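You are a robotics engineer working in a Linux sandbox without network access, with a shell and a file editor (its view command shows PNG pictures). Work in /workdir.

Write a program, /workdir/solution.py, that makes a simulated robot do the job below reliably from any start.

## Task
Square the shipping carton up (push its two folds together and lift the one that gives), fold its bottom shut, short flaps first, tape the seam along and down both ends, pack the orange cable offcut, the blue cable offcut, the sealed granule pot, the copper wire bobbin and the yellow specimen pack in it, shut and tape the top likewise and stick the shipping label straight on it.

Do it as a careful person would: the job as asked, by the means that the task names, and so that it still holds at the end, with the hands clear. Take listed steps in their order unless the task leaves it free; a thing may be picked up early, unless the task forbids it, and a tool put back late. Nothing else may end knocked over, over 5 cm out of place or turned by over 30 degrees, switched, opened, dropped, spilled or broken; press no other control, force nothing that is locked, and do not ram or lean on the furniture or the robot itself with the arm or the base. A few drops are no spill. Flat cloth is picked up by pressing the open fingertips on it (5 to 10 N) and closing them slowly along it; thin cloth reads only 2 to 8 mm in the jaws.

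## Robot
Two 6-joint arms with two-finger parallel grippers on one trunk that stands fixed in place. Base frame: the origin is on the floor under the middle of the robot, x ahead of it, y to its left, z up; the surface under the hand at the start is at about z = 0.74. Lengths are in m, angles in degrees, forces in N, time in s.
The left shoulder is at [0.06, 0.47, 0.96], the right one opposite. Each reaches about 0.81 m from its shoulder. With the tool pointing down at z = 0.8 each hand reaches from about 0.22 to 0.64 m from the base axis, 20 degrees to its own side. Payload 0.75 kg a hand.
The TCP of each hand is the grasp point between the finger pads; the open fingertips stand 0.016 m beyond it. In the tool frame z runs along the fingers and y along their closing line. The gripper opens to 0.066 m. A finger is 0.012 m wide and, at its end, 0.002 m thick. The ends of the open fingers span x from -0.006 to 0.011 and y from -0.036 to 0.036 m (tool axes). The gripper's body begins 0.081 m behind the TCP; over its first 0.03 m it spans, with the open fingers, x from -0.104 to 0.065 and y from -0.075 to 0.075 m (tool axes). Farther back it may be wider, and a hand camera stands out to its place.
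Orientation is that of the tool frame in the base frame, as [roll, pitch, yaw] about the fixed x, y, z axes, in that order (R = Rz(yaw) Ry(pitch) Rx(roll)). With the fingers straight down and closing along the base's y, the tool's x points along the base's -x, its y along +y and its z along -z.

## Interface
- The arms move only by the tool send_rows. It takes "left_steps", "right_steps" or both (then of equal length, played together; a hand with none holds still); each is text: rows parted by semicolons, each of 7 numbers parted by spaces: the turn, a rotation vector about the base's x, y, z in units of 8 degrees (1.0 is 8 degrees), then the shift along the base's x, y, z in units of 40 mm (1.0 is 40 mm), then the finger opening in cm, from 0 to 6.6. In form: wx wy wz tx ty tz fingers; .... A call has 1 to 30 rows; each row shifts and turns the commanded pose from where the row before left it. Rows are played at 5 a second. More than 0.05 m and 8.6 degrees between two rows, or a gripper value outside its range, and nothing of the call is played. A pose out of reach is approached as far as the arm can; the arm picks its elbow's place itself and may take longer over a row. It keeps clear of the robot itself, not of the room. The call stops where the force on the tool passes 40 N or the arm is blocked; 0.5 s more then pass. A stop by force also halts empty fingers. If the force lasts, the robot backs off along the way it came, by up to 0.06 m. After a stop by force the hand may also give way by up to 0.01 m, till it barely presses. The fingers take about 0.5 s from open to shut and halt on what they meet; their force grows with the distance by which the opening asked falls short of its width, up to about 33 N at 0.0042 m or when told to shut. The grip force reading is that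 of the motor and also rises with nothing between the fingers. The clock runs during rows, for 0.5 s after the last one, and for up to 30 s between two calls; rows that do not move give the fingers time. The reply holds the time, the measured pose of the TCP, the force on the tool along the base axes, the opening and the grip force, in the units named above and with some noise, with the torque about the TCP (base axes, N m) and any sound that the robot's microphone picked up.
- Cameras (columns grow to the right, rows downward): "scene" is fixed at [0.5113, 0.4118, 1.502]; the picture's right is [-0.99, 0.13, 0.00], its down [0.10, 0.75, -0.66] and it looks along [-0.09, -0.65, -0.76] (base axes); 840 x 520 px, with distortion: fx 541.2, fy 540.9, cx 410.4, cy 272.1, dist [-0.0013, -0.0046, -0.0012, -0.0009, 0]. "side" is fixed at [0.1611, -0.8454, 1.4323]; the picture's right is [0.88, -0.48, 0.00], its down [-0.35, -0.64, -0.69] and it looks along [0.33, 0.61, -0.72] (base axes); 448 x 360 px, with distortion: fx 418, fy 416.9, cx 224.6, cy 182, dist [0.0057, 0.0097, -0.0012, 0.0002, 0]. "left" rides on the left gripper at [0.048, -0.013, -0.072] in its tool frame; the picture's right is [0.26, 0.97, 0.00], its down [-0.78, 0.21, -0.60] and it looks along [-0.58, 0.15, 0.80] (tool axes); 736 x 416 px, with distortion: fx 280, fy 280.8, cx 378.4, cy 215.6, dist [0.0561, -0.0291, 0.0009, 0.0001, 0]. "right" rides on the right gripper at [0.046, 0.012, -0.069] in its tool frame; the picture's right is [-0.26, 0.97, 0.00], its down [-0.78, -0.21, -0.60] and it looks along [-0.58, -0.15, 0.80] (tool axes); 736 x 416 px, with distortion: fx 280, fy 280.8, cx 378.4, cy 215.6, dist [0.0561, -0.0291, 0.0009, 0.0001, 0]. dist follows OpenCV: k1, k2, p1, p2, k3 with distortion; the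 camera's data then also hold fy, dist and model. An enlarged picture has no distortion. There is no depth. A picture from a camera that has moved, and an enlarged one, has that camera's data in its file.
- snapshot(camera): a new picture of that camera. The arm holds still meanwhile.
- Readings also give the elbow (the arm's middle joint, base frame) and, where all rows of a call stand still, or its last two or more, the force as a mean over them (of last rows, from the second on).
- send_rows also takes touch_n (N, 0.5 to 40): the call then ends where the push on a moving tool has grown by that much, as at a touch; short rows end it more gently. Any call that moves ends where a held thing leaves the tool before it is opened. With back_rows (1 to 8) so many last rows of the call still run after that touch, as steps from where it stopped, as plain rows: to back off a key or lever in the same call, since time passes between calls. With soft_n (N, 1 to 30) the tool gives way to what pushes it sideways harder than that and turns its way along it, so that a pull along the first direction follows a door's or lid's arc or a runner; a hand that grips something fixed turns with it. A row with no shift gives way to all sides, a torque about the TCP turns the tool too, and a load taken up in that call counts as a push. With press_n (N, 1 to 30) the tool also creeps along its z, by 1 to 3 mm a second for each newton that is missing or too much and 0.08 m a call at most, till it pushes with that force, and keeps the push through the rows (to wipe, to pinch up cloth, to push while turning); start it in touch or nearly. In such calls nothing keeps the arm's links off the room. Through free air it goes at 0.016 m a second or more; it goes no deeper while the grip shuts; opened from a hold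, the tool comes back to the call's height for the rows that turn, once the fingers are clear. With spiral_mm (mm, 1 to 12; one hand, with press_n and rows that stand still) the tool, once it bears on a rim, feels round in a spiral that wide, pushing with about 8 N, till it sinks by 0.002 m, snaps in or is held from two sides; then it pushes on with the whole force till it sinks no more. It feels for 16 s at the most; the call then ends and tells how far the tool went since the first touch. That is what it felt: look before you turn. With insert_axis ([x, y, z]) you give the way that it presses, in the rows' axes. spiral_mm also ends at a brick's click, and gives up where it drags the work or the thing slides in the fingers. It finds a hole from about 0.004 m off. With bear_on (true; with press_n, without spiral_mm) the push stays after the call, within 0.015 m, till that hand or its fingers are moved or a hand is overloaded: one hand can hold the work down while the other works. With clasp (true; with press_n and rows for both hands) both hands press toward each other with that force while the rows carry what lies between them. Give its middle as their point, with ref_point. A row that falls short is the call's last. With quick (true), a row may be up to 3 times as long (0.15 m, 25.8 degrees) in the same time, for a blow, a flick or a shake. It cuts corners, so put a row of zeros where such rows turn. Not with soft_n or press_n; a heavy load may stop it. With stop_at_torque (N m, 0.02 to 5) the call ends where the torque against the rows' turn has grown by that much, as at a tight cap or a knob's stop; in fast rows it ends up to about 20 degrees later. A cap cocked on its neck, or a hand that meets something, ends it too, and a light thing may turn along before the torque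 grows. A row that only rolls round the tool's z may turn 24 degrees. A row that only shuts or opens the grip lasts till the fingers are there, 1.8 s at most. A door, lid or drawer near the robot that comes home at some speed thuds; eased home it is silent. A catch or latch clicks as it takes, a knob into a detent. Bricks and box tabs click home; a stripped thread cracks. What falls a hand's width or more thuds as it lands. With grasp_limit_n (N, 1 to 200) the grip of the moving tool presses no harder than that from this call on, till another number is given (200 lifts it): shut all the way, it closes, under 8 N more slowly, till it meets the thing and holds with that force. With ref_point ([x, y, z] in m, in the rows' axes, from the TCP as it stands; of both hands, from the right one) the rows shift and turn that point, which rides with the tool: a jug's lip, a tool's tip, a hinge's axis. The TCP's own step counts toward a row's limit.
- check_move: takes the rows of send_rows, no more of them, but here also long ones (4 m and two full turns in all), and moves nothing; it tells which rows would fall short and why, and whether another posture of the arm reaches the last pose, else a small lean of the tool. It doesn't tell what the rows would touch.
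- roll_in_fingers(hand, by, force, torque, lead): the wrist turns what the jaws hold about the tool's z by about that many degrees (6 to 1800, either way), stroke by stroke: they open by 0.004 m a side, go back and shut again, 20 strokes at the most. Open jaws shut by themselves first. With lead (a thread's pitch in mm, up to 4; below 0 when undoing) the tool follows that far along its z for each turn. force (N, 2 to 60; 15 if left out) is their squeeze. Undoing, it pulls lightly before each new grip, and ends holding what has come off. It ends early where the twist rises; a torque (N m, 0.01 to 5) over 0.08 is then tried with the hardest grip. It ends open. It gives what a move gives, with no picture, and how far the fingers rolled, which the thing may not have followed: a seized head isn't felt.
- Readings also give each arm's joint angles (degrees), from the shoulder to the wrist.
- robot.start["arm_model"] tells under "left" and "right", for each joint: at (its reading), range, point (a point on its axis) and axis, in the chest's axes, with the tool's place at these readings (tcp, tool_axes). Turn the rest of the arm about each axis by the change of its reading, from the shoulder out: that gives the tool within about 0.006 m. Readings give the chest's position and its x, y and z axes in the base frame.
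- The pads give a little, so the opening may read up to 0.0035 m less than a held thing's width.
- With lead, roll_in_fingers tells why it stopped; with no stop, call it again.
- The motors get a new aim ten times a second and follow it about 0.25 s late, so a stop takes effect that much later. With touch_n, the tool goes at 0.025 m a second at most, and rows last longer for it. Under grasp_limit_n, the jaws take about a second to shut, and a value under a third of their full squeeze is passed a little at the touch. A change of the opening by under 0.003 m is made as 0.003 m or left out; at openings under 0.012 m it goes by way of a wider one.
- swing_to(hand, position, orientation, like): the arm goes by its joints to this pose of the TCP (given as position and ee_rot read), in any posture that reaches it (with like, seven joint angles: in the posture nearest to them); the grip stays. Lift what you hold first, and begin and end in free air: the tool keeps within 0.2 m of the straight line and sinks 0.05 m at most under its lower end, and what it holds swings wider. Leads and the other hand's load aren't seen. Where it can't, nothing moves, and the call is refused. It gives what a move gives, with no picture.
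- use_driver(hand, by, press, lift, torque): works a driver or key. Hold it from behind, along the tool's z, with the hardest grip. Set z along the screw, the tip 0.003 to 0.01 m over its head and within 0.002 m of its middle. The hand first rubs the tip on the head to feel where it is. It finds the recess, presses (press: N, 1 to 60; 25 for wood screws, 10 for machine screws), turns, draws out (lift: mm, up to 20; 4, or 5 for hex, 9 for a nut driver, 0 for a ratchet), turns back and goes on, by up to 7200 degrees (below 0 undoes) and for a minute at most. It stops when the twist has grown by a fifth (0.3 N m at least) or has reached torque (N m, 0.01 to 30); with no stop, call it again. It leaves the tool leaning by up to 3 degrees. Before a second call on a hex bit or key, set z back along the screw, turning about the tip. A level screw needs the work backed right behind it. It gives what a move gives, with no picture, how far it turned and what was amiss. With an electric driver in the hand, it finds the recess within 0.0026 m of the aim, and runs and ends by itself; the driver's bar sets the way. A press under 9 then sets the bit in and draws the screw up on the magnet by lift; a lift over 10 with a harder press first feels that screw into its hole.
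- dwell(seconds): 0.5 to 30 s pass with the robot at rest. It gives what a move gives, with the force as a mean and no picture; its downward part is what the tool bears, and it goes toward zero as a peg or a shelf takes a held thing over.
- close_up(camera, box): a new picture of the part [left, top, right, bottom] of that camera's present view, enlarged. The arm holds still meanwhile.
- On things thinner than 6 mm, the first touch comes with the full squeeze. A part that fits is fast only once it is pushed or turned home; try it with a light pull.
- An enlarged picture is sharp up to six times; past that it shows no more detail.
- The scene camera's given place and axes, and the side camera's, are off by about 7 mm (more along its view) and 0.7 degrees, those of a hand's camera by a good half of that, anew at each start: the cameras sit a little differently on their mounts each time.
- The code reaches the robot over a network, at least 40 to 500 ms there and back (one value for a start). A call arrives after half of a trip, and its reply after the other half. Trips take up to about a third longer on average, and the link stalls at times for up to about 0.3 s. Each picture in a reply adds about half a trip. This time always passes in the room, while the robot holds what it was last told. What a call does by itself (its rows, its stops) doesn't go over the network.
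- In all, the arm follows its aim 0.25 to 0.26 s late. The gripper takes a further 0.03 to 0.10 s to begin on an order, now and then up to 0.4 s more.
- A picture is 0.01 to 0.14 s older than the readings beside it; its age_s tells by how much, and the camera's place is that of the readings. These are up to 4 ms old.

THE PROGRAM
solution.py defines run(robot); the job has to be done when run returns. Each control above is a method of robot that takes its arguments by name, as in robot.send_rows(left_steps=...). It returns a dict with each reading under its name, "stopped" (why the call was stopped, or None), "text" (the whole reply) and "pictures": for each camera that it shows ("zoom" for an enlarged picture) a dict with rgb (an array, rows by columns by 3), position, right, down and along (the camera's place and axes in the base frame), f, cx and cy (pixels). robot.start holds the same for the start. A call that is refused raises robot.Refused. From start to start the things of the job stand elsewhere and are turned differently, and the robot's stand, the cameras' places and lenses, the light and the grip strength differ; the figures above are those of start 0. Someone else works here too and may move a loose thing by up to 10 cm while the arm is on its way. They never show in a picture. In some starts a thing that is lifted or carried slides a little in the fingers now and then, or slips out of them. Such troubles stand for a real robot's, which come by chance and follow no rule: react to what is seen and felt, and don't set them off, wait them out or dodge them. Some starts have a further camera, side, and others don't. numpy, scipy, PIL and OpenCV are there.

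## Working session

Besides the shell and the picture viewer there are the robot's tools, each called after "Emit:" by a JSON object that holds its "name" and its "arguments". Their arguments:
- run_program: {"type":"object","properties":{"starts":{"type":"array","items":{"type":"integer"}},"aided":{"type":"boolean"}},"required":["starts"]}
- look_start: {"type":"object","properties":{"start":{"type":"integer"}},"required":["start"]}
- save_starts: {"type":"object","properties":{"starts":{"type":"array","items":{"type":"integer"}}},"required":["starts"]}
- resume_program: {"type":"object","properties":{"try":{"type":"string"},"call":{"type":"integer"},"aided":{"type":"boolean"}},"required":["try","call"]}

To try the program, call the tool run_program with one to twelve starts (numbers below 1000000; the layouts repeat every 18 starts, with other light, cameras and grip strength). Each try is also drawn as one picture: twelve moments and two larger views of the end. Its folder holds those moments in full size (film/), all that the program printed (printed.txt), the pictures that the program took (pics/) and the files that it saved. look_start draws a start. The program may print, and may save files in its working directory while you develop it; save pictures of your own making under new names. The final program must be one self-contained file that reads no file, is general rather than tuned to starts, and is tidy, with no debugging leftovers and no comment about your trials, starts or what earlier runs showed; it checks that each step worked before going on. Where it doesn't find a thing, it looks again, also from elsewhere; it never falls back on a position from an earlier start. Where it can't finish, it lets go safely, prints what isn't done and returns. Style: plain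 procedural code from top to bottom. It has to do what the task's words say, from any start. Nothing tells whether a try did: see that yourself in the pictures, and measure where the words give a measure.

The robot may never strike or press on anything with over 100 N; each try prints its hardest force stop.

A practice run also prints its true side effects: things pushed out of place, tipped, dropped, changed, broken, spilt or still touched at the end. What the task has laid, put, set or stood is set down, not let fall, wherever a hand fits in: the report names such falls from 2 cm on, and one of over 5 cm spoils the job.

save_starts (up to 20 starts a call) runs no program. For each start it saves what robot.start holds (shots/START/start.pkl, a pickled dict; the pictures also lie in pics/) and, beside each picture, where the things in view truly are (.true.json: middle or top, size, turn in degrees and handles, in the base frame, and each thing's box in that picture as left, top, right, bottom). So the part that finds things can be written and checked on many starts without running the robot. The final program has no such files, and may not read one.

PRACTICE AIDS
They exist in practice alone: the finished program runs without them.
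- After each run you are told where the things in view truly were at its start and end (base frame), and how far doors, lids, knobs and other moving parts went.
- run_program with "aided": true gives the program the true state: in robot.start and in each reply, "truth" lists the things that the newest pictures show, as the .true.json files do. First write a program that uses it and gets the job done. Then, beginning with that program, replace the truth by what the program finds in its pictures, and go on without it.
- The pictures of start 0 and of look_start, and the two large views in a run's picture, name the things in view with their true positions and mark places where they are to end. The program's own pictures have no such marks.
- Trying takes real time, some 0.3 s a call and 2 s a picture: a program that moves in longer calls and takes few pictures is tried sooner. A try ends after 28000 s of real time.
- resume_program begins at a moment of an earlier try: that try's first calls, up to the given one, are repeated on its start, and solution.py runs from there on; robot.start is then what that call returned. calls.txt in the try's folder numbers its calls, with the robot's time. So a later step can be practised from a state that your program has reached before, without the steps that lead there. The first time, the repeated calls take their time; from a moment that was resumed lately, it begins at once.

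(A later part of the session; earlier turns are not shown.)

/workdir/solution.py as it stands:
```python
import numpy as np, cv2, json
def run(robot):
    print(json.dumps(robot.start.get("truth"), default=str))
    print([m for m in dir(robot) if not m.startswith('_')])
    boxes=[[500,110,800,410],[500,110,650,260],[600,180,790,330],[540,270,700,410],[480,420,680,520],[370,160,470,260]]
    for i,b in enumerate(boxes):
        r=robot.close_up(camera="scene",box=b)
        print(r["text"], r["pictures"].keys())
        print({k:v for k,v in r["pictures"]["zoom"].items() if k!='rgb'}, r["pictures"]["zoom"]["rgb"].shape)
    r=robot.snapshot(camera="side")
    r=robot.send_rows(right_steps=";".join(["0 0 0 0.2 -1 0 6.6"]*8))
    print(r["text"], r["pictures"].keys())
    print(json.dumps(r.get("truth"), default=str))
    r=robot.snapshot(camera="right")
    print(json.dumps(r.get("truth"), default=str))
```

```bash
cd /workdir; ls -R runs; cat runs/002_start14/calls.txt; cat runs/002_start14/printed.txt | cut -c1-900
```

```text
runs:
002_start14

runs/002_start14:
calls.txt
film
film.png
pics
printed.txt
solution.py

runs/002_start14/film:
00_0s.png
01_0s.png
02_0s.png
03_0s.png
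04_0s.png
05_0s.png
06_4s.png
07_4s.png
08_4s.png
09_4s.png
10_4s.png
11_4s.png

runs/002_start14/pics:
000_left.json
000_left.png
000_right.json
000_right.png
000_scene.json
000_scene.png
000_side.json
000_side.png
001_zoom.json
001_zoom.png
002_zoom.json
002_zoom.png
003_zoom.json
003_zoom.png
004_zoom.json
004_zoom.png
005_zoom.json
005_zoom.png
006_zoom.json
006_zoom.png
007_side.json
007_side.png
009_right.json
009_right.png
1 0.1 s close_up
2 0.3 s close_up
3 0.5 s close_up
4 0.7 s close_up
5 0.9 s close_up
6 1.1 s close_up
7 1.3 s snapshot
8 3.6 s send_rows
9 3.7 s snapshot
[{"name": "shipping carton", "centre": [0.44, -0.215, 0.742], "size": [0.24, 0.101, 0.004], "yaw": -90.0, "tilt": 0, "foot_top_z": [0.74, 0.743]}, {"name": "orange cable offcut", "centre": [0.375, -0.04, 0.754], "size": [0.15, 0.03, 0.028], "yaw": 0.0, "tilt": 0, "foot_top_z": [0.74, 0.768]}, {"name": "shipping carton inside", "top": [0.395, -0.215, 0.828], "size": [0.228, 0.158], "yaw": -90.0}, {"name": "blue cable offcut", "centre": [0.375, 0.02, 0.752], "size": [0.15, 0.026, 0.024], "yaw": 0.0, "tilt": 0, "foot_top_z": [0.74, 0.764]}, {"name": "sealed granule pot", "centre": [0.378, 0.122, 0.76], "size": [0.044, 0.044, 0.04], "yaw": 159.0, "tilt": 0, "foot_top_z": [0.74, 0.78]}, {"name": "copper wire bobbin", "centre": [0.504, 0.208, 0.758], "size": [0.048, 0.048, 0.036], "yaw": 161.0, "tilt": 0, "foot_top_z": [0.74, 0.776]}, {"name": "yellow specimen pack", "centre": [0.51, 0.115, 0.
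['Refused', 'start']
1.72 times; it has an f, cx and cy of its own dict_keys(['zoom'])
{'position': array([ 0.1918, -0.8312,  1.4932]), 'right': array([ 0.9014, -0.4331,  0.    ]), 'down': array([-0.3018, -0.628 , -0.7173]), 'along': array([ 0.3107,  0.6466, -0.6968]), 'f': 964.4, 'cx': 77.3, 'cy': 279.7, 'age_s': 0.1} (519, 840, 3)
3.46 times; it has an f, cx and cy of its own dict_keys(['zoom'])
{'position': array([ 0.1918, -0.8312,  1.4932]), 'right': array([ 0.9014, -0.4331,  0.    ]), 'down': array([-0.3018, -0.628 , -0.7173]), 'along': array([ 0.3107,  0.6466, -0.6968]), 'f': 1934.8, 'cx': -150.3, 'cy': 560.7, 'age_s': 0.09} (519, 840, 3)
3.45 times; it has an f, cx and cy of its own dict_keys(['zoom'])
{'position': array([ 0.1918, -0.8312,  1.4932]), 'right': array([ 0.9014, -0.4331,  0.    ]), 'down': array([-0.3018, -0.628 , -0.7173]), 'along': array([ 0.3107,  0.6466, -0.6968]), 'f': 1930.5, 'cx': -565.4, 'cy': 317.7, 'age_s': 0.091} (519, 840, 3)
3.70 times; it has an f, cx and cy of its own dict_keys(['zoom'])
{'position': array([ 0.1918, -0.8312,  1.4932]), 'right': array([ 0.9014, -0.4331,  0.    ]), 'down': array([-0.3018, -0.628 , -0.7173]), 'along': array([ 0.3107,  0.6466, -0.6968]), 'f': 2066.0, 'cx': -356.4, 'cy': 7.4, 'age_s': 0.082} (519, 840, 3)
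4.18 times; it has an f, cx and cy of its own dict_keys(['zoom'])
{'position': array([ 0.1918, -0.8312,  1.4932]), 'right': array([ 0.9014, -0.4331,  0.    ]), 'down': array([-0.3018, -0.628 , -0.7173]), 'along': array([ 0.3107,  0.6466, -0.6968]), 'f': 2336.0, 'cx': -291.3, 'cy': -570.4, 'age_s': 0.083} (519, 840, 3)
5.19 times; it has an f, cx and cy of its own dict_keys(['zoom'])
{'position': array([ 0.1918, -0.8312,  1.4932]), 'right': array([ 0.9014, -0.4331,  0.    ]), 'down': array([-0.3018, -0.628 , -0.7173]), 'along': array([ 0.3107,  0.6466, -0.6968]), 'f': 2902.2, 'cx': 370.0, 'cy': 581.9, 'age_s': 0.083} (519, 840, 3)
time_s: 3.6
left_position: [0.2829, 0.064, 1.0462]
left_ee_rot: [179.5, -0.5, -180.0]
left_contact_force: [-0.2, 0.5, -0.2]
left_moment: [0.05, 0.01, 0.02]
left_finger_gap: 0.0659
left_grip_force: 0.0
left_joint angles: [61.2, 21.9, 0.0, 62.5, 0.2, 96.4, 61.1]
left_elbow: [0.141, 0.324, 1.2161]
right_position: [0.4392, -0.5965, 1.012]
right_ee_rot: [179.5, -0.4, -179.9]
right_contact_force: [-7.7, 1.8, -4.2]
right_moment: [-0.09, -0.15, 0.0]
right_finger_gap: 0.0659
right_grip_force: 0.1
right_joint angles: [-18.6, 8.7, 0.0, 88.2, 0.3, 83.8, -18.7]
right_elbow: [0.1588, -0.5031, 1.2478]
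right joints allow a turn about the tool's z of: [190.0, -150.0]
chest position: [0.0001, -0.0001, 0.9601]
chest axes: [[1.0, 0.0, 0.0], [0.0, 1.0, 0.0], [0.0, 0.0, 1.0]] dict_keys([])
[{"name": "shipping carton", "centre": [0.44, -0.215, 0.742], "size": [0.24, 0.101, 0.004], "yaw": -90.0, "tilt": 0, "foot_top_z": [0.74, 0.743]}, {"name": "orange cable offcut", "centre": [0.375, -0.04, 0.754], "size": [0.15, 0.03, 0.028], "yaw": 0.0, "tilt": 0, "foot_top_z": [0.74, 0.768]}, {"name": "shipping carton inside", "top": [0.395, -0.215, 0.828], "size": [0.228, 0.158], "yaw": -90.0}, {"name": "blue cable offcut", "centre": [0.375, 0.02, 0.752], "size": [0.15, 0.026, 0.024], "yaw": 0.0, "tilt": 0, "foot_top_z": [0.74, 0.764]}, {"name": "sealed granule pot", "centre": [0.378, 0.122, 0.76], "size": [0.044, 0.044, 0.04], "yaw": 159.0, "tilt": 0, "foot_top_z": [0.74, 0.78]}, {"name": "copper wire bobbin", "centre": [0.504, 0.208, 0.758], "size": [0.048, 0.048, 0.036], "yaw": 161.0, "tilt": 0, "foot_top_z": [0.74, 0.776]}, {"name": "yellow specimen pack", "centre": [0.51, 0.115, 0.
[{"name": "shipping carton", "centre": [0.44, -0.215, 0.742], "size": [0.24, 0.101, 0.004], "yaw": -90.0, "tilt": 0, "foot_top_z": [0.74, 0.743]}, {"name": "orange cable offcut", "centre": [0.375, -0.04, 0.754], "size": [0.15, 0.03, 0.028], "yaw": 0.0, "tilt": 0, "foot_top_z": [0.74, 0.768]}, {"name": "shipping carton inside", "top": [0.395, -0.215, 0.828], "size": [0.228, 0.158], "yaw": -90.0}, {"name": "blue cable offcut", "centre": [0.375, 0.02, 0.752], "size": [0.15, 0.026, 0.024], "yaw": 0.0, "tilt": 0, "foot_top_z": [0.74, 0.764]}, {"name": "sealed granule pot", "centre": [0.378, 0.122, 0.76], "size": [0.044, 0.044, 0.04], "yaw": 159.0, "tilt": 0, "foot_top_z": [0.74, 0.78]}, {"name": "copper wire bobbin",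 "centre": [0.504, 0.208, 0.758], "size": [0.048, 0.048, 0.036], "yaw": 161.0, "tilt": 0, "foot_top_z": [0.74, 0.776]}, {"name": "yellow specimen pack", "centre": [0.51, 0.115, 0.
```

View /workdir/runs/002_start14/film.png

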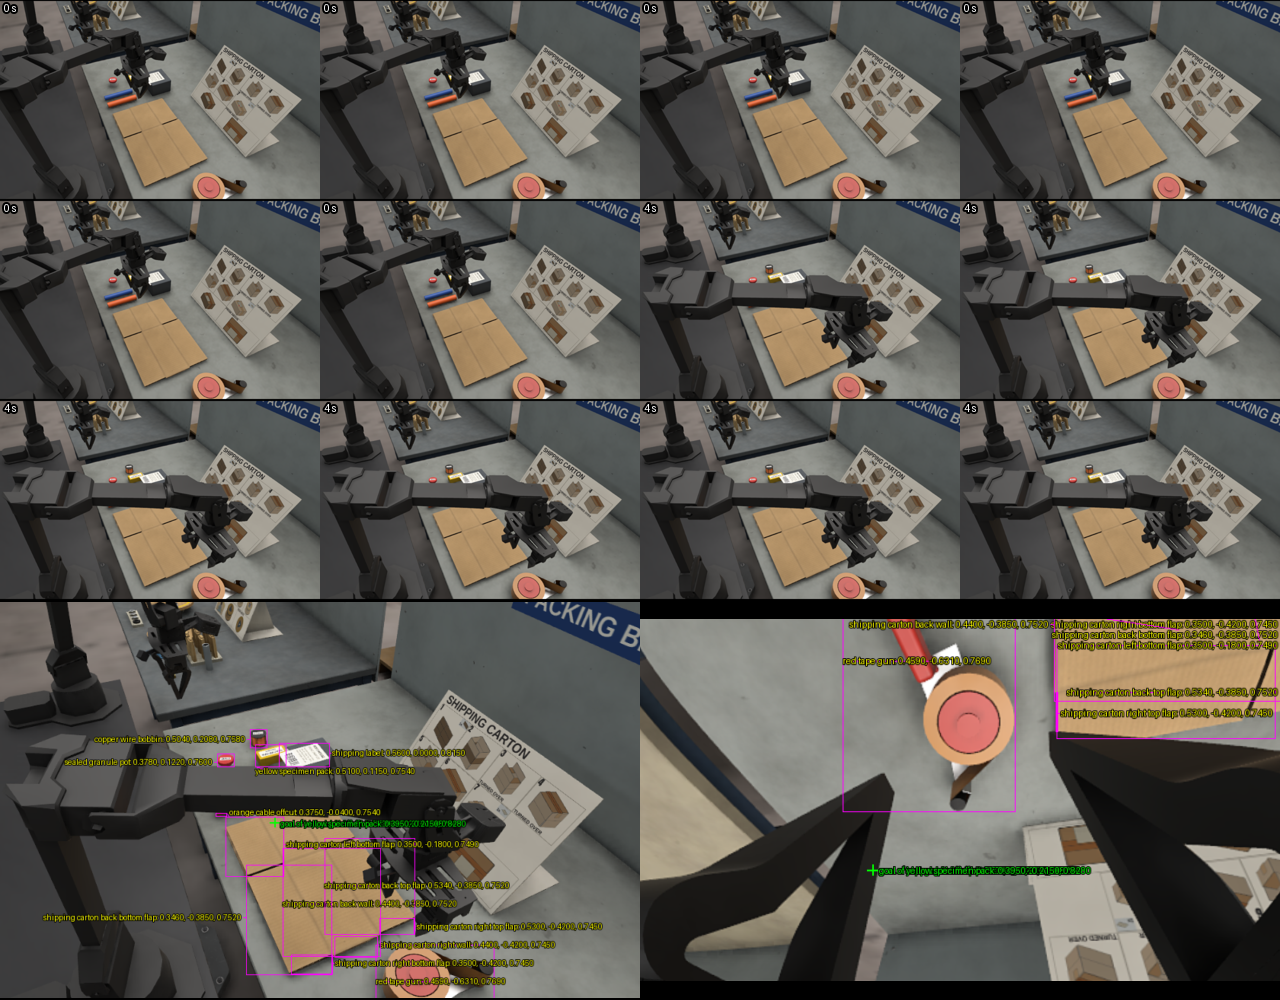

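```bash
cd /workdir; cat > lib.py <<'EOF'
import numpy as np, cv2, json, glob, os
def loadpic(path):
    d=json.load(open(path.replace('.png','.json')))
    d={k:(np.array(v) if isinstance(v,list) else v) for k,v in d.items()}
    d['rgb']=cv2.imread(path)[:,:,::-1].copy()
    return d
def project(p,P):
    P=np.asarray(P,float); d=P-p['position']
    z=d@p['along']; x=d@p['right']/z; y=d@p['down']/z
    if 'dist' in p:
        k1,k2,p1,p2,k3=p['dist']; r2=x*x+y*y; s=1+k1*r2+k2*r2*r2+k3*r2**3
        x,y=x*s+2*p1*x*y+p2*(r2+2*x*x), y*s+p1*(r2+2*y*y)+2*p2*x*y
    return np.stack([p['f']*x+p['cx'],p.get('fy',p['f'])*y+p['cy']],-1)
def ray(p,uv):
    uv=np.asarray(uv,float)
    K=np.array([[p['f'],0,p['cx']],[0,p.get('fy',p['f']),p['cy']],[0,0,1]])
    n=cv2.undistortPointsIter(uv.reshape(-1,1,2),K,np.array(p.get('dist',np.zeros(5)),float),None,None,(3,30,1e-9)).reshape(uv.shape)
    return n[...,:1]*p['right']+n[...,1:]*p['down']+p['along']
def onz(p,uv,z):
    r=ray(p,uv); return p['position']+r*((z-p['position'][2])/r[...,2:])
def planeview(p,o,ex,ey,w,h,res):
    gx,gy=np.meshgrid(np.arange(int(w/res))*res,np.arange(int(h/res))*res)
    P=np.array(o)+gx[...,None]*np.array(ex)+gy[...,None]*np.array(ey)
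    uv=project(p,P).astype(np.float32)
    return cv2.remap(p['rgb'],uv[...,0],uv[...,1],cv2.INTER_CUBIC)
def mont(ims,cols,out,size=None):
    ims=[cv2.imread(i) if isinstance(i,str) else i for i in ims]
    if size is None: size=(max(i.shape[1] for i in ims),max(i.shape[0] for i in ims))
    res=[]
    for i in ims:
        s=min(size[0]/i.shape[1],size[1]/i.shape[0]); i=cv2.resize(i,None,fx=s,fy=s,interpolation=cv2.INTER_AREA if s<1 else cv2.INTER_CUBIC)
        c=np.zeros((size[1],size[0],3),np.uint8); c[:i.shape[0],:i.shape[1]]=i[:size[1],:size[0]]; res.append(c)
    while len(res)%cols: res.append(np.zeros_like(res[0]))
    cv2.imwrite(out,np.vstack([np.hstack(res[r:r+cols]) for r in range(0,len(res),cols)]))
EOF
python3 -c "
from lib import *
mont([f'runs/002_start14/pics/00{i}_zoom.png' for i in range(1,7)],2,'/tmp/a.png')"
```

```text
(no output)
```

View /tmp/a.png

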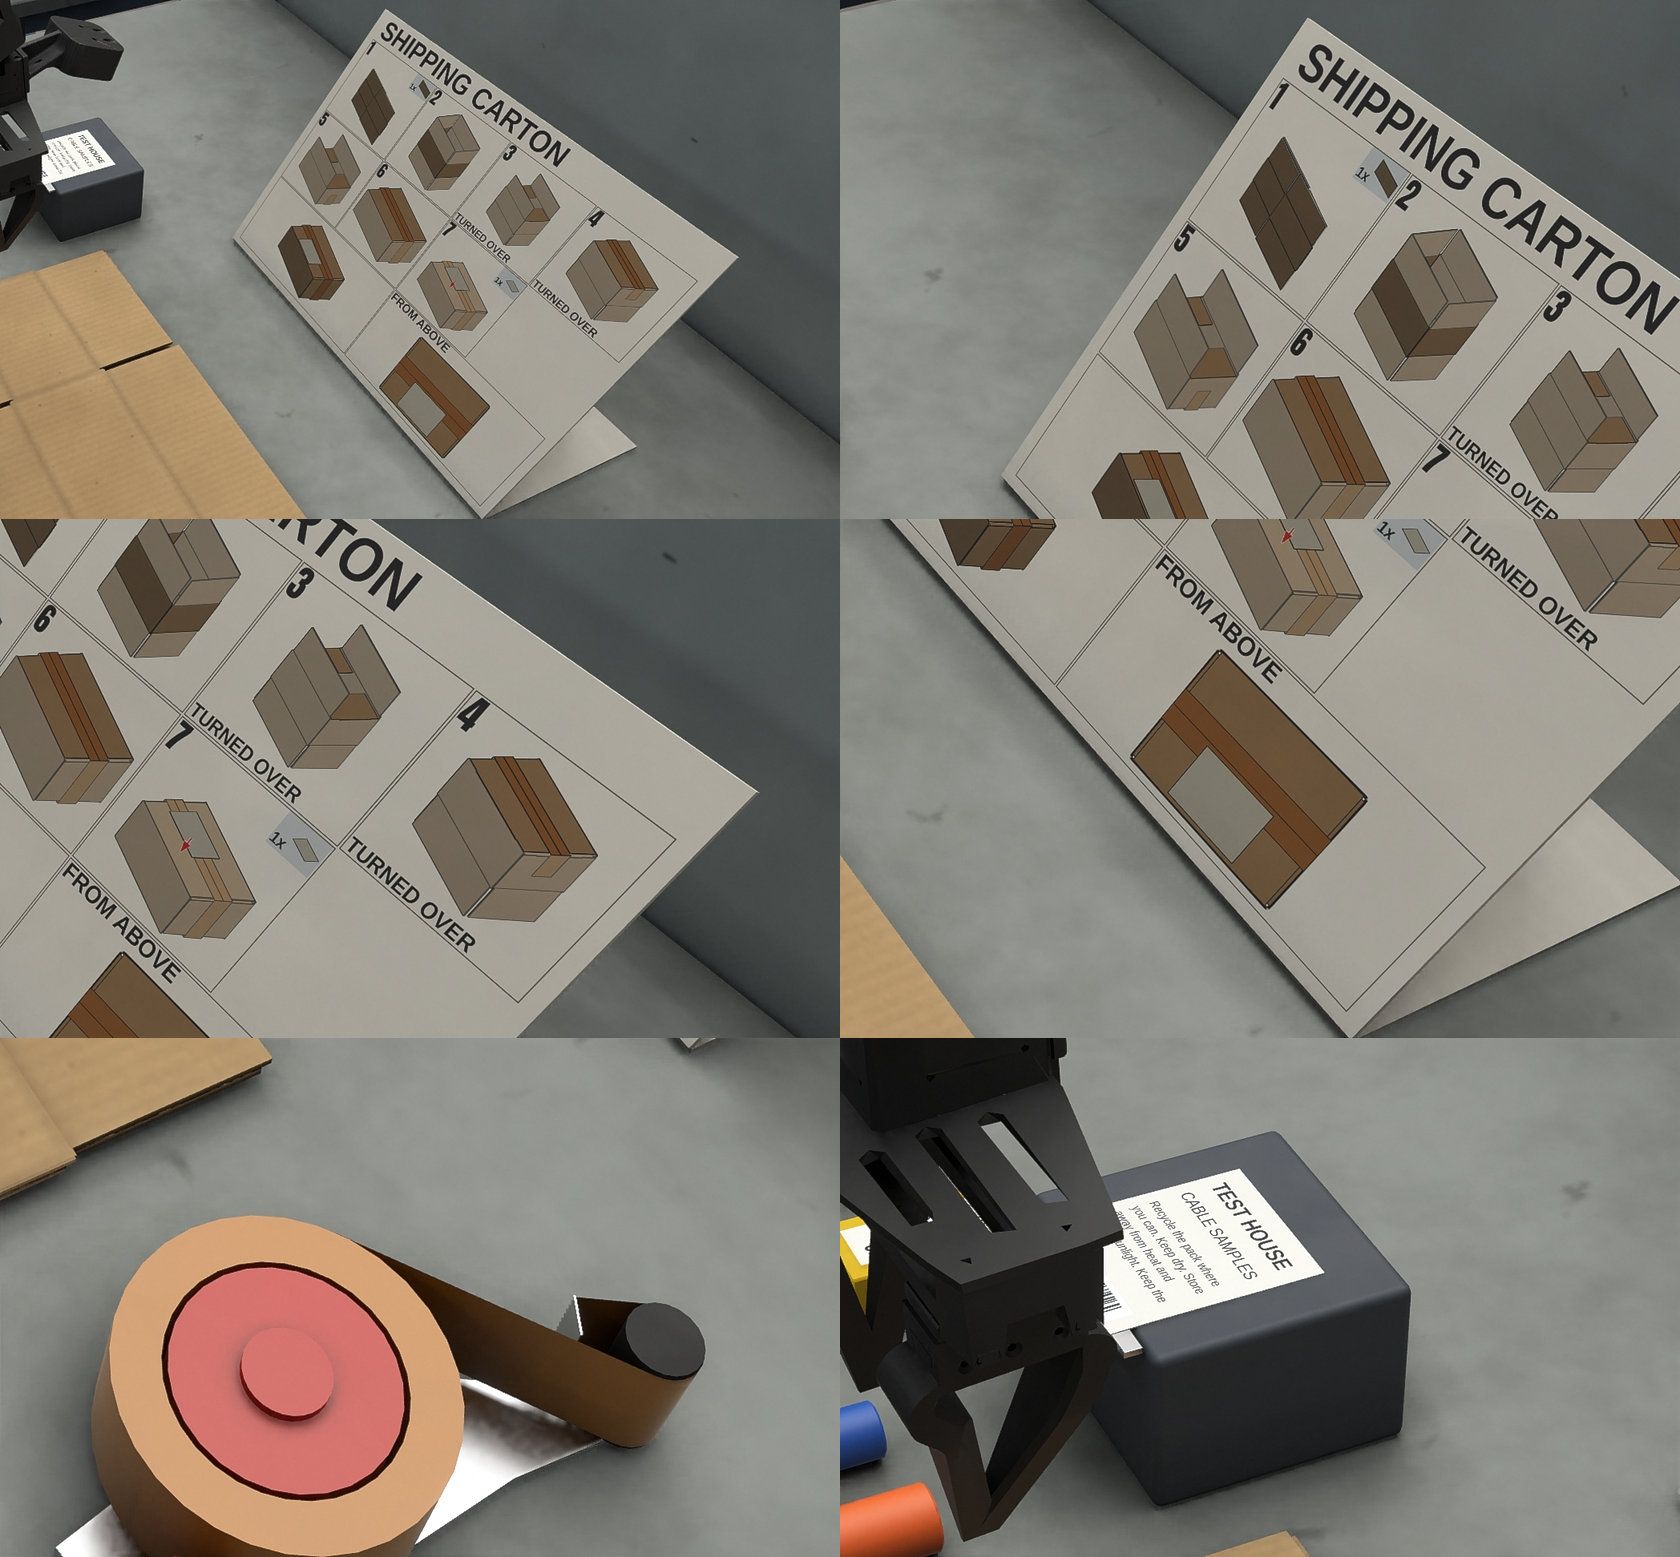

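```bash
cd /workdir; mkdir -p dev; cat > dev/core0.py <<'EOF'
import numpy as np, cv2, json, time
from scipy.spatial.transform import Rotation as Rot
np.set_printoptions(precision=4, suppress=True, linewidth=200)
A=np.array
class S: pass
def unit(v): v=A(v,float); return v/np.linalg.norm(v)
def rot(axis,deg): return Rot.from_rotvec(unit(axis)*np.radians(deg)).as_matrix()
def Rz(d): return rot([0,0,1],d)
def Ry(d): return rot([0,1,0],d)
def Rx(d): return rot([1,0,0],d)
DOWN=np.diag([-1.,1,-1])
def frame(z,y):
    z=unit(z); y=A(y,float); y=unit(y-z*(y@z)); return np.stack([np.cross(y,z),y,z],1)
def meas(h):
    return A(S.r[h+'_position']), Rot.from_euler('xyz',S.r[h+'_ee_rot'],degrees=True).as_matrix()
def init(robot):
    S.robot=robot; S.r=robot.start
    S.cmd={h:meas(h) for h in('left','right')}
    S.gap={h:S.r[h+'_finger_gap'] for h in('left','right')}
def show(tag,hs=('left','right')):
    r=S.r
    for h in hs:
        p,R=meas(h); e=np.degrees(Rot.from_matrix(R@S.cmd[h][1].T).as_rotvec())
        print(f"[{r['time_s']}] {tag} {h[0]} p={p} err={np.round((p-S.cmd[h][0])*1000,1)} eR={np.round(e,1)} F={r[h+'_contact_force']} M={r[h+'_moment']} gap={r[h+'_finger_gap']} g={r[h+'_grip_force']} q={r[h+'_joint angles']} {r['stopped'] or ''}")
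def go(step=0.03,turn=8,hold=0,**kw):
    ways={h:kw.pop(h) for h in('left','right') if h in kw}
    n=max(len(w) for w in ways.values())
    rows={h:[] for h in ways}
    cur={h:(S.cmd[h][0],S.cmd[h][1],S.gap[h]) for h in ways}
    for i in range(n):
        tg={}
        for h,w in ways.items():
            t=list(w[min(i,len(w)-1)])+[None]*2
            tg[h]=tuple(cur[h][k] if t[k] is None else t[k] for k in range(3))
        m=1
        for h in ways:
            m=max(m,int(np.ceil(np.linalg.norm(A(tg[h][0])-cur[h][0])/step-1e-6)),int(np.ceil(np.degrees(Rot.from_matrix(tg[h][1]@cur[h][1].T).magnitude())/turn-1e-6)))
        for h in ways:
            w=np.degrees(Rot.from_matrix(tg[h][1]@cur[h][1].T).as_rotvec())/m/8; d=(A(tg[h][0])-cur[h][0])/m/0.04
            rows[h]+= [list(w)+list(d)+[min(6.6,tg[h][2]*100)]]*m
            cur[h]=(A(tg[h][0],float),tg[h][1],tg[h][2])
    for h in ways: rows[h]+=[[0]*6+[min(6.6,cur[h][2]*100)]]*hold
    N=len(next(iter(rows.values())))
    for a in range(0,N,30):
        S.r=S.robot.send_rows(**{h+'_steps':';'.join(' '.join('%.5f'%v for v in r) for r in rows[h][a:a+30]) for h in ways},**kw)
        if S.r['stopped']:
            print('STOP',S.r['stopped'])
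            for h in ways: S.cmd[h]=meas(h); S.gap[h]=cur[h][2]
            return S.r
    for h in ways: S.cmd[h]=cur[h][:2]; S.gap[h]=cur[h][2]
    return S.r
def snap(cam,names=None):
    r=S.robot.snapshot(camera=cam); tr(r,names); return r
def zoom(cam,box,names=None):
    r=S.robot.close_up(camera=cam,box=[int(b) for b in box]); tr(r,names); return r
def tr(r,names):
    if names is not None:
        for t in r.get('truth',[]):
            if any(n in t['name'] for n in names):
                print('   T',t['name'].replace('shipping ',''),{k:v for k,v in t.items() if k not in('name','moves','shut_open','box')})
EOF
cat > dev/e1.py <<'EOF'
def run(robot):
    init(robot); show('start')
    t=time.time()
    go(right=[([0.42,-0.64,0.95],DOWN)]); show('a',['right'])
    go(right=[()],hold=3); show('zero',['right'])
    go(right=[()],hold=3); show('zero',['right'])
    for i in range(5):
        go(right=[(S.cmd['right'][0]+[0,0.002,0],)]); show('+2',['right'])
    print('real',time.time()-t)
    go(right=[([0.47,-0.63,0.90],DOWN)]); show('b',['right'])
    snap('right',['gun'])
    go(right=[([0.53,-0.60,0.85],DOWN@Ry(-10))]); show('b',['right'])
    snap('right',['gun'])
    go(right=[([0.47,-0.63,0.92],DOWN)])
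    go(right=[([0.50,-0.54,0.85],Rz(-90)@DOWN)]); show('b',['right'])
    snap('right',['gun'])
    go(right=[([0.36,-0.56,0.85],Rz(-90)@DOWN)]); show('b',['right'])
    snap('right',['gun'])
    go(right=[([0.47,-0.63,0.92],DOWN)])
    go(right=[([0.50,-0.70,0.85],Rz(90)@DOWN)]); show('b',['right'])
    snap('right',['gun'])
    go(right=[([0.36,-0.72,0.85],Rz(90)@DOWN)]); show('b',['right'])
    snap('right',['gun'])
    print('real',time.time()-t)
    import os; print(os.getcwd(), os.listdir('.'))
EOF
cat dev/core0.py dev/e1.py > solution.py
```

```text
(no output)
```

Emit:
{"name": "run_program", "arguments": {"starts": [14], "aided": true}}

```text
start 14: the program crashed; ended at 3 s after 1 calls; force stops 0; side effects: none; picture: runs/003_start14/film.png
truly, at the start (base frame, m): shipping carton middle [0.44, -0.215, 0.742], turned -90.0 degrees; orange cable offcut middle [0.375, -0.04, 0.754], turned 0.0 degrees; shipping carton inside top [0.395, -0.215, 0.828], turned -90.0 degrees; blue cable offcut middle [0.375, 0.02, 0.752], turned 0.0 degrees; sealed granule pot middle [0.378, 0.122, 0.76], turned 159.0 degrees; copper wire bobbin middle [0.504, 0.208, 0.758], turned 161.0 degrees; yellow specimen pack middle [0.51, 0.115, 0.754], turned -90.0 degrees; shipping label middle [0.56, 0.0, 0.815], turned -90.0 degrees; shipping carton front bottom flap middle [0.346, -0.215, 0.742], turned to 0.0 degrees (shut 90.0, open 0.0); shipping carton left bottom flap middle [0.35, -0.18, 0.749], turned to 0.0 degrees (shut 90.0, open 0.0); shipping carton back bottom flap middle [0.346, -0.385, 0.752], turned to 0.0 degrees (shut 90.0, open 0.0); shipping carton left wall middle [0.44, -0.18, 0.749], turned to 2.0 degrees (shut 90.0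, open 0.0); shipping carton back wall middle [0.44, -0.385, 0.752], turned to 178.0 degrees (shut 90.0, open 0.0); shipping carton right bottom flap middle [0.35, -0.42, 0.745], turned to -0.0 degrees (shut 90.0, open 0.0); shipping carton right wall middle [0.44, -0.42, 0.745], turned to 2.0 degrees (shut 90.0, open 0.0); shipping carton front top flap middle [0.534, -0.215, 0.742], turned to 0.0 degrees (shut 90.0, open 0.0)
truly, at the end (base frame, m): shipping carton middle [0.44, -0.215, 0.742], turned -90.0 degrees; orange cable offcut middle [0.375, -0.04, 0.754], turned 0.0 degrees; shipping carton inside top [0.395, -0.215, 0.828], turned -90.0 degrees; blue cable offcut middle [0.375, 0.02, 0.752], turned 0.0 degrees; sealed granule pot middle [0.378, 0.122, 0.76], turned 159.0 degrees; copper wire bobbin middle [0.504, 0.208, 0.758], turned 161.0 degrees; yellow specimen pack middle [0.51, 0.115, 0.754], turned -90.0 degrees; shipping label middle [0.56, 0.0, 0.815], turned -90.0 degrees; red tape gun middle [0.459, -0.631, 0.769], turned 10.0 degrees; shipping carton right wall middle [0.44, -0.42, 0.745], turned to 2.0 degrees (shut 90.0, open 0.0); shipping carton right bottom flap middle [0.35, -0.42, 0.745], turned to -0.0 degrees (shut 90.0, open 0.0); shipping carton back wall middle [0.44, -0.385, 0.752], turned to 178.0 degrees (shut 90.0, open 0.0); shipping carton back bottom flap middle [0.346, -0.385, 0.752], turned to 0.0 degrees (shut 90.0, open 0.0); shipping carton back top flap middle [0.534, -0.385, 0.752], turned to 0.0 degrees (shut 90.0, open 0.0); shipping carton left bottom flap middle [0.35, -0.18, 0.749], turned to 0.0 degrees (shut 90.0, open 0.0); label feeder middle [0.586, 0.0, 0.777], turned -90.0 degrees
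truly, parts that move: shipping carton front bottom flap turns from 90 (shut) to 0 (open) degrees: 0 at the start, 0 to 0 on the way, 0 at the end; shipping carton left bottom flap turns from 90 (shut) to 0 (open) degrees: 0 at the start, 0 to 0 on the way, 0 at the end; shipping carton back bottom flap turns from 90 (shut) to 0 (open) degrees: 0 at the start, 0 to 0 on the way, 0 at the end; shipping carton left wall turns from 90 (shut) to 0 (open) degrees: 2 at the start, 2 to 2 on the way, 2 at the end; shipping carton back wall turns from 90 (shut) to 0 (open) degrees: 178 at the start, 178 to 178 on the way, 178 at the end; shipping carton right bottom flap turns from 90 (shut) to 0 (open) degrees: -0 at the start, -0 to -0 on the way, -0 at the end; shipping carton right wall turns from 90 (shut) to 0 (open) degrees: 2 at the start, 2 to 2 on the way, 2 at the end; shipping carton front top flap turns from 90 (shut) to 0 (open) degrees: 0 at the start, 0 to 0 on the way, 0 at the end
[0.0] start l p=[0.2832 0.0643 1.0461] err=[0. 0. 0.] eR=[0. 0. 0.] F=[0.3, -0.1, 0.2] M=[0.01, 0.02, -0.01] gap=0.0659 g=0.2 q=[61.2, 21.9, 0.0, 62.5, 0.0, 96.4, 61.1] 
[0.0] start r p=[ 0.376  -0.2804  1.0119] err=[0. 0. 0.] eR=[0. 0. 0.] F=[-0.5, -0.4, -0.1] M=[0.02, -0.04, 0.01] gap=0.0659 g=0.1 q=[30.9, 2.8, 0.0, 95.8, 0.0, 82.1, 30.8] 
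[3.2] a r p=[ 0.4173 -0.6368  0.95  ] err=[-2.7  3.2  0. ] eR=[0.9 0.3 0.1] F=[-6.4, 2.7, -0.7] M=[0.04, 0.16, -0.04] gap=0.0659 g=0.2 q=[-25.4, 10.2, 0.0, 98.2, 0.7, 72.2, -25.8] 
Traceback (most recent call last):
  File "solution.py", line 65, in run
    go(right=[()],hold=3); show('zero',['right'])
    ~~^^^^^^^^^^^^^^^^^^^
  File "solution.py", line 34, in go
    tg[h]=tuple(cur[h][k] if t[k] is None else t[k] for k in range(3))
          ~~~~~^^^^^^^^^^^^^^^^^^^^^^^^^^^^^^^^^^^^^^^^^^^^^^^^^^^^^^^
  File "solution.py", line 34, in <genexpr>
    tg[h]=tuple(cur[h][k] if t[k] is None else t[k] for k in range(3))
                             ~^^^
IndexError: list index out of range
```

```bash
cd /workdir; sed -i 's/+\[None\]\*2/+[None]*3/' dev/core0.py; cat dev/core0.py dev/e1.py > solution.py
```

```text
(no output)
```

Emit:
{"name": "run_program", "arguments": {"starts": [14], "aided": true}}

```text
start 14: the program ran to its end; ended at 28 s after 22 calls; force stops 0; side effects: none; picture: runs/004_start14/film.png
truly, at the start (base frame, m): shipping carton middle [0.44, -0.215, 0.742], turned -90.0 degrees; orange cable offcut middle [0.375, -0.04, 0.754], turned 0.0 degrees; shipping carton inside top [0.395, -0.215, 0.828], turned -90.0 degrees; blue cable offcut middle [0.375, 0.02, 0.752], turned 0.0 degrees; sealed granule pot middle [0.378, 0.122, 0.76], turned 159.0 degrees; copper wire bobbin middle [0.504, 0.208, 0.758], turned 161.0 degrees; yellow specimen pack middle [0.51, 0.115, 0.754], turned -90.0 degrees; shipping label middle [0.56, 0.0, 0.815], turned -90.0 degrees; shipping carton front bottom flap middle [0.346, -0.215, 0.742], turned to 0.0 degrees (shut 90.0, open 0.0); shipping carton left bottom flap middle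 [0.35, -0.18, 0.749], turned to 0.0 degrees (shut 90.0, open 0.0); shipping carton back bottom flap middle [0.346, -0.385, 0.752], turned to 0.0 degrees (shut 90.0, open 0.0); shipping carton left wall middle [0.44, -0.18, 0.749], turned to 2.0 degrees (shut 90.0, open 0.0); shipping carton back wall middle [0.44, -0.385, 0.752], turned to 178.0 degrees (shut 90.0, open 0.0); shipping carton right bottom flap middle [0.35, -0.42, 0.745], turned to -0.0 degrees (shut 90.0, open 0.0); shipping carton right wall middle [0.44, -0.42, 0.745], turned to 2.0 degrees (shut 90.0, open 0.0); shipping carton front top flap middle [0.534, -0.215, 0.742], turned to 0.0 degrees (shut 90.0, open 0.0)
truly, at the end (base frame, m): shipping carton middle [0.44, -0.215, 0.742], turned -90.0 degrees; orange cable offcut middle [0.375, -0.04, 0.754], turned 0.0 degrees; shipping carton inside top [0.395, -0.215, 0.828], turned -90.0 degrees; blue cable offcut middle [0.375, 0.02, 0.752], turned 0.0 degrees; sealed granule pot middle [0.378, 0.122, 0.76], turned 159.0 degrees; copper wire bobbin middle [0.504, 0.208, 0.758], turned 161.0 degrees; yellow specimen pack middle [0.51, 0.115, 0.754], turned -90.0 degrees; shipping label middle [0.56, 0.0, 0.815], turned -90.0 degrees; red tape gun middle [0.459, -0.631, 0.769], turned 10.0 degrees; shipping carton right bottom flap middle [0.35, -0.42, 0.745], turned to -0.0 degrees (shut 90.0, open 0.0); shipping carton right wall middle [0.44, -0.42, 0.745], turned to 2.0 degrees (shut 90.0, open 0.0); shipping carton back bottom flap middle [0.346, -0.385, 0.752], turned to 0.0 degrees (shut 90.0, open 0.0); shipping carton back wall middle [0.44, -0.385, 0.752], turned to 178.0 degrees (shut 90.0, open 0.0); shipping carton right top flap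 middle [0.53, -0.42, 0.745], turned to -0.0 degrees (shut 90.0, open 0.0); shipping carton back top flap middle [0.534, -0.385, 0.752], turned to 0.0 degrees (shut 90.0, open 0.0); shipping carton left bottom flap middle [0.35, -0.18, 0.749], turned to 0.0 degrees (shut 90.0, open 0.0)
truly, parts that move: shipping carton front bottom flap turns from 90 (shut) to 0 (open) degrees: 0 at the start, 0 to 0 on the way, 0 at the end; shipping carton left bottom flap turns from 90 (shut) to 0 (open) degrees: 0 at the start, 0 to 0 on the way, 0 at the end; shipping carton back bottom flap turns from 90 (shut) to 0 (open) degrees: 0 at the start, 0 to 0 on the way, 0 at the end; shipping carton left wall turns from 90 (shut) to 0 (open) degrees: 2 at the start, 2 to 2 on the way, 2 at the end; shipping carton back wall turns from 90 (shut) to 0 (open) degrees: 178 at the start, 178 to 178 on the way, 178 at the end; shipping carton right bottom flap turns from 90 (shut) to 0 (open) degrees: -0 at the start, -0 to -0 on the way, -0 at the end; shipping carton right wall turns from 90 (shut) to 0 (open) degrees: 2 at the start, 2 to 2 on the way, 2 at the end; shipping carton front top flap turns from 90 (shut) to 0 (open) degrees: 0 at the start, 0 to 0 on the way, 0 at the end
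ap=0.0659 g=0.1 q=[-24.8, 10.5, 0.0, 98.3, 0.8, 72.0, -25.3] 
[10.3] +2 r p=[ 0.42   -0.6319  0.9479] err=[ 0.  -1.9 -2.1] eR=[1.  0.3 0.1] F=[3.5, -2.0, 0.7] M=[-0.04, 0.08, 0.01] gap=0.0659 g=0.0 q=[-24.6, 10.5, 0.0, 98.3, 0.8, 72.0, -25.0] 
real 5.905991315841675
[11.5] b r p=[ 0.4645 -0.6288  0.9022] err=[-5.5  1.2  2.2] eR=[0.9 0.3 0.1] F=[-7.9, 2.4, -0.3] M=[0.02, 0.22, 0.06] gap=0.0659 g=0.0 q=[-21.8, 20.5, 0.0, 92.7, 0.8, 67.5, -22.2] 
   T red tape gun {'centre': [0.459, -0.631, 0.769], 'size': [0.307, 0.125, 0.058], 'yaw': 10.0, 'tilt': 0, 'foot_top_z': [0.74, 0.798], 'handles': [[0.37, -0.664, 0.769]]}
[12.9] b r p=[ 0.5249 -0.5993  0.8515] err=[-5.1  0.7  1.5] eR=[0.6 0.5 0.4] F=[-7.2, 1.8, 0.0] M=[0.0, 0.16, 0.05] gap=0.0659 g=0.2 q=[-16.9, 27.6, 0.0, 92.4, 4.3, 51.2, -19.8] 
   T red tape gun {'centre': [0.459, -0.631, 0.769], 'size': [0.307, 0.125, 0.058], 'yaw': 10.0, 'tilt': 0, 'foot_top_z': [0.74, 0.798], 'handles': [[0.37, -0.664, 0.769]]}
[17.6] b r p=[ 0.4989 -0.5414  0.854 ] err=[-1.1 -1.4  4. ] eR=[-0.7  0.1  0.4] F=[-1.1, -0.7, 2.0] M=[0.12, 0.18, 0.01] gap=0.0659 g=0.1 q=[-8.9, 25.9, 0.0, 94.1, -0.7, 59.9, 81.0] 
   T red tape gun {'centre': [0.459, -0.631, 0.769], 'size': [0.307, 0.125, 0.058], 'yaw': 10.0, 'tilt': 0, 'foot_top_z': [0.74, 0.798], 'handles': [[0.37, -0.664, 0.769]]}
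[19.5] b r p=[ 0.3577 -0.5578  0.8471] err=[-2.3  2.2 -2.9] eR=[-0.4  1.1  0.1] F=[6.6, -1.4, -1.3] M=[0.09, 0.14, -0.05] gap=0.0659 g=0.1 q=[-16.0, 6.7, 0.0, 126.2, -0.8, 48.1, 74.4] 
   T red tape gun {'centre': [0.459, -0.631, 0.769], 'size': [0.307, 0.125, 0.058], 'yaw': 10.0, 'tilt': 0, 'foot_top_z': [0.74, 0.798], 'handles': [[0.37, -0.664, 0.769]]}
[25.8] b r p=[ 0.4971 -0.6965  0.8488] err=[-2.9  3.5 -1.2] eR=[ 1.5  1.6 -0.3] F=[-9.4, 4.6, 0.0] M=[0.06, 0.14, -0.03] gap=0.0659 g=0.0 q=[-27.6, 36.0, 0.0, 77.4, 0.6, 68.7, -117.5] 
   T red tape gun {'centre': [0.459, -0.631, 0.769], 'size': [0.307, 0.125, 0.058], 'yaw': 10.0, 'tilt': 0, 'foot_top_z': [0.74, 0.798], 'handles': [[0.37, -0.664, 0.769]]}
[27.7] b r p=[ 0.3592 -0.7167  0.8429] err=[-0.8  3.3 -7.1] eR=[ 2.3  2.  -0.1] F=[7.1, -5.0, -2.3] M=[0.17, 0.07, -0.02] gap=0.0659 g=0.1 q=[-39.7, 19.9, 0.0, 106.9, 0.5, 56.2, -130.0] 
   T red tape gun {'centre': [0.459, -0.631, 0.769], 'size': [0.307, 0.125, 0.058], 'yaw': 10.0, 'tilt': 0, 'foot_top_z': [0.74, 0.798], 'handles': [[0.37, -0.664, 0.769]]}
real 20.451824426651
/workdir/runs/004_start14 ['.link', 'solution.py', 'printed.txt', 'pics']
```

```bash
cd /workdir; python3 -c "
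from lib import *
d=sorted(glob.glob('runs/*'))[-1]
mont(sorted(glob.glob(d+'/pics/*_right.png'))[1:],2,'/tmp/a.png')"
```

```text
(no output)
```

View /tmp/a.png

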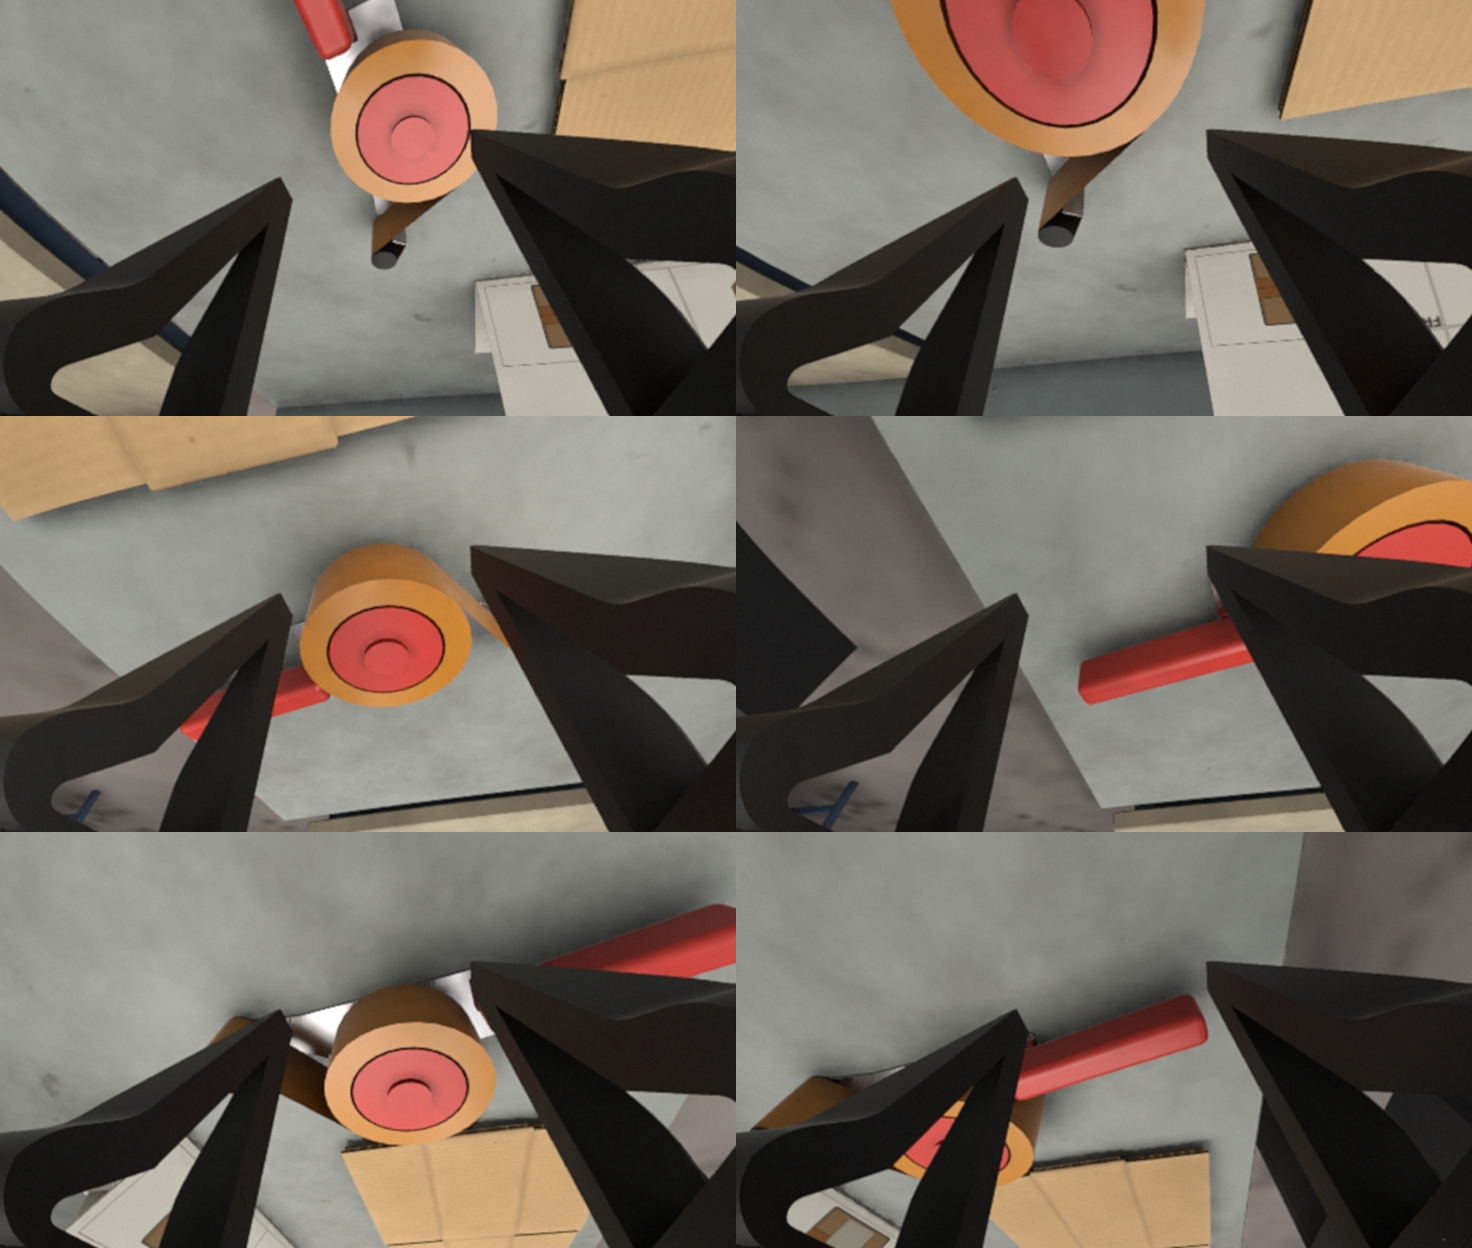

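```bash
cd /workdir; head -12 runs/004_start14/printed.txt | cut -c1-150; python3 -c "
from lib import *
def grid(im,o,res):
    im=np.ascontiguousarray(im[:,:,::-1])
    for k in range(0,im.shape[1],int(round(0.02/res))):
        cv2.line(im,(k,0),(k,8),(0,255,0),1); cv2.putText(im,'%d'%round((o[0]+k*res)*1000),(k,20),0,0.35,(0,255,0),1)
    for k in range(0,im.shape[0],int(round(0.02/res))):
        cv2.line(im,(0,k),(8,k),(0,255,0),1); cv2.putText(im,'%d'%round((o[1]-k*res)*1000),(10,k+4),0,0.35,(0,255,0),1)
    return im
ims=[]
for f,zs in [('runs/002_start14/pics/005_zoom.png',(0.793,0.743)),(sorted(glob.glob('runs/004_start14/pics/*right.png'))[1],(0.793,0.743)),(sorted(glob.glob('runs/004_start14/pics/*right.png'))[5],(0.78,0.743))]:
    p=loadpic(f)
    for z in zs:
        o=(0.28,-0.54,z)
        ims.append(grid(planeview(p,o,(1,0,0),(0,-1,0),0.38,0.18,0.0005),o,0.0005))
mont(ims,2,'/tmp/a.png')
"
```

```text
[0.0] start l p=[0.2832 0.0643 1.0461] err=[0. 0. 0.] eR=[0. 0. 0.] F=[0.3, -0.1, 0.2] M=[0.01, 0.02, -0.01] gap=0.0659 g=0.2 q=[61.2, 21.9, 0.0, 62.5
[0.0] start r p=[ 0.376  -0.2804  1.0119] err=[0. 0. 0.] eR=[0. 0. 0.] F=[-0.5, -0.4, -0.1] M=[0.02, -0.04, 0.01] gap=0.0659 g=0.1 q=[30.9, 2.8, 0.0, 
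[3.2] a r p=[ 0.4179 -0.6369  0.9501] err=[-2.1  3.1  0.1] eR=[1.  0.2 0.1] F=[-6.4, 2.6, -0.7] M=[0.05, 0.17, -0.04] gap=0.0659 g=0.2 q=[-25.4, 10.3,
[4.6] zero r p=[ 0.418  -0.6383  0.95  ] err=[-2.   1.7  0. ] eR=[ 1.   0.2 -0. ] F=[-6.4, 3.1, -0.9] M=[0.05, 0.18, 0.0] gap=0.0659 g=0.0 q=[-25.6, 1
[6.1] zero r p=[ 0.4183 -0.6385  0.9502] err=[-1.7  1.5  0.2] eR=[ 0.9  0.1 -0. ] F=[-5.3, 2.5, 1.0] M=[0.03, 0.18, 0.01] gap=0.0659 g=0.1 q=[-25.6, 1
[6.9] +2 r p=[ 0.4186 -0.6383  0.9501] err=[-1.4 -0.3  0.1] eR=[0.9 0.1 0.1] F=[-3.0, 0.6, -0.2] M=[-0.01, 0.15, 0.02] gap=0.0659 g=0.2 q=[-25.5, 10.5
[7.8] +2 r p=[ 0.4189 -0.6378  0.95  ] err=[-1.1 -1.8  0. ] eR=[0.9 0.1 0.1] F=[-0.2, -0.7, 0.9] M=[0.06, 0.18, 0.05] gap=0.0659 g=0.2 q=[-25.5, 10.5,
[8.6] +2 r p=[ 0.4197 -0.6356  0.9494] err=[-0.3 -1.6 -0.6] eR=[0.9 0.1 0.1] F=[3.9, -2.5, 2.4] M=[0.03, 0.17, 0.07] gap=0.0659 g=0.0 q=[-25.1, 10.5, 
[9.4] +2 r p=[ 0.419  -0.6335  0.9479] err=[-1.  -1.5 -2.1] eR=[1.  0.3 0.1] F=[4.6, -2.4, 2.9] M=[0.05, 0.22, 0.04] gap=0.0659 g=0.1 q=[-24.8, 10.5, 
[10.3] +2 r p=[ 0.42   -0.6319  0.9479] err=[ 0.  -1.9 -2.1] eR=[1.  0.3 0.1] F=[3.5, -2.0, 0.7] M=[-0.04, 0.08, 0.01] gap=0.0659 g=0.0 q=[-24.6, 10.5
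real 5.905991315841675
[11.5] b r p=[ 0.4645 -0.6288  0.9022] err=[-5.5  1.2  2.2] eR=[0.9 0.3 0.1] F=[-7.9, 2.4, -0.3] M=[0.02, 0.22, 0.06] gap=0.0659 g=0.0 q=[-21.8, 20.5,
```

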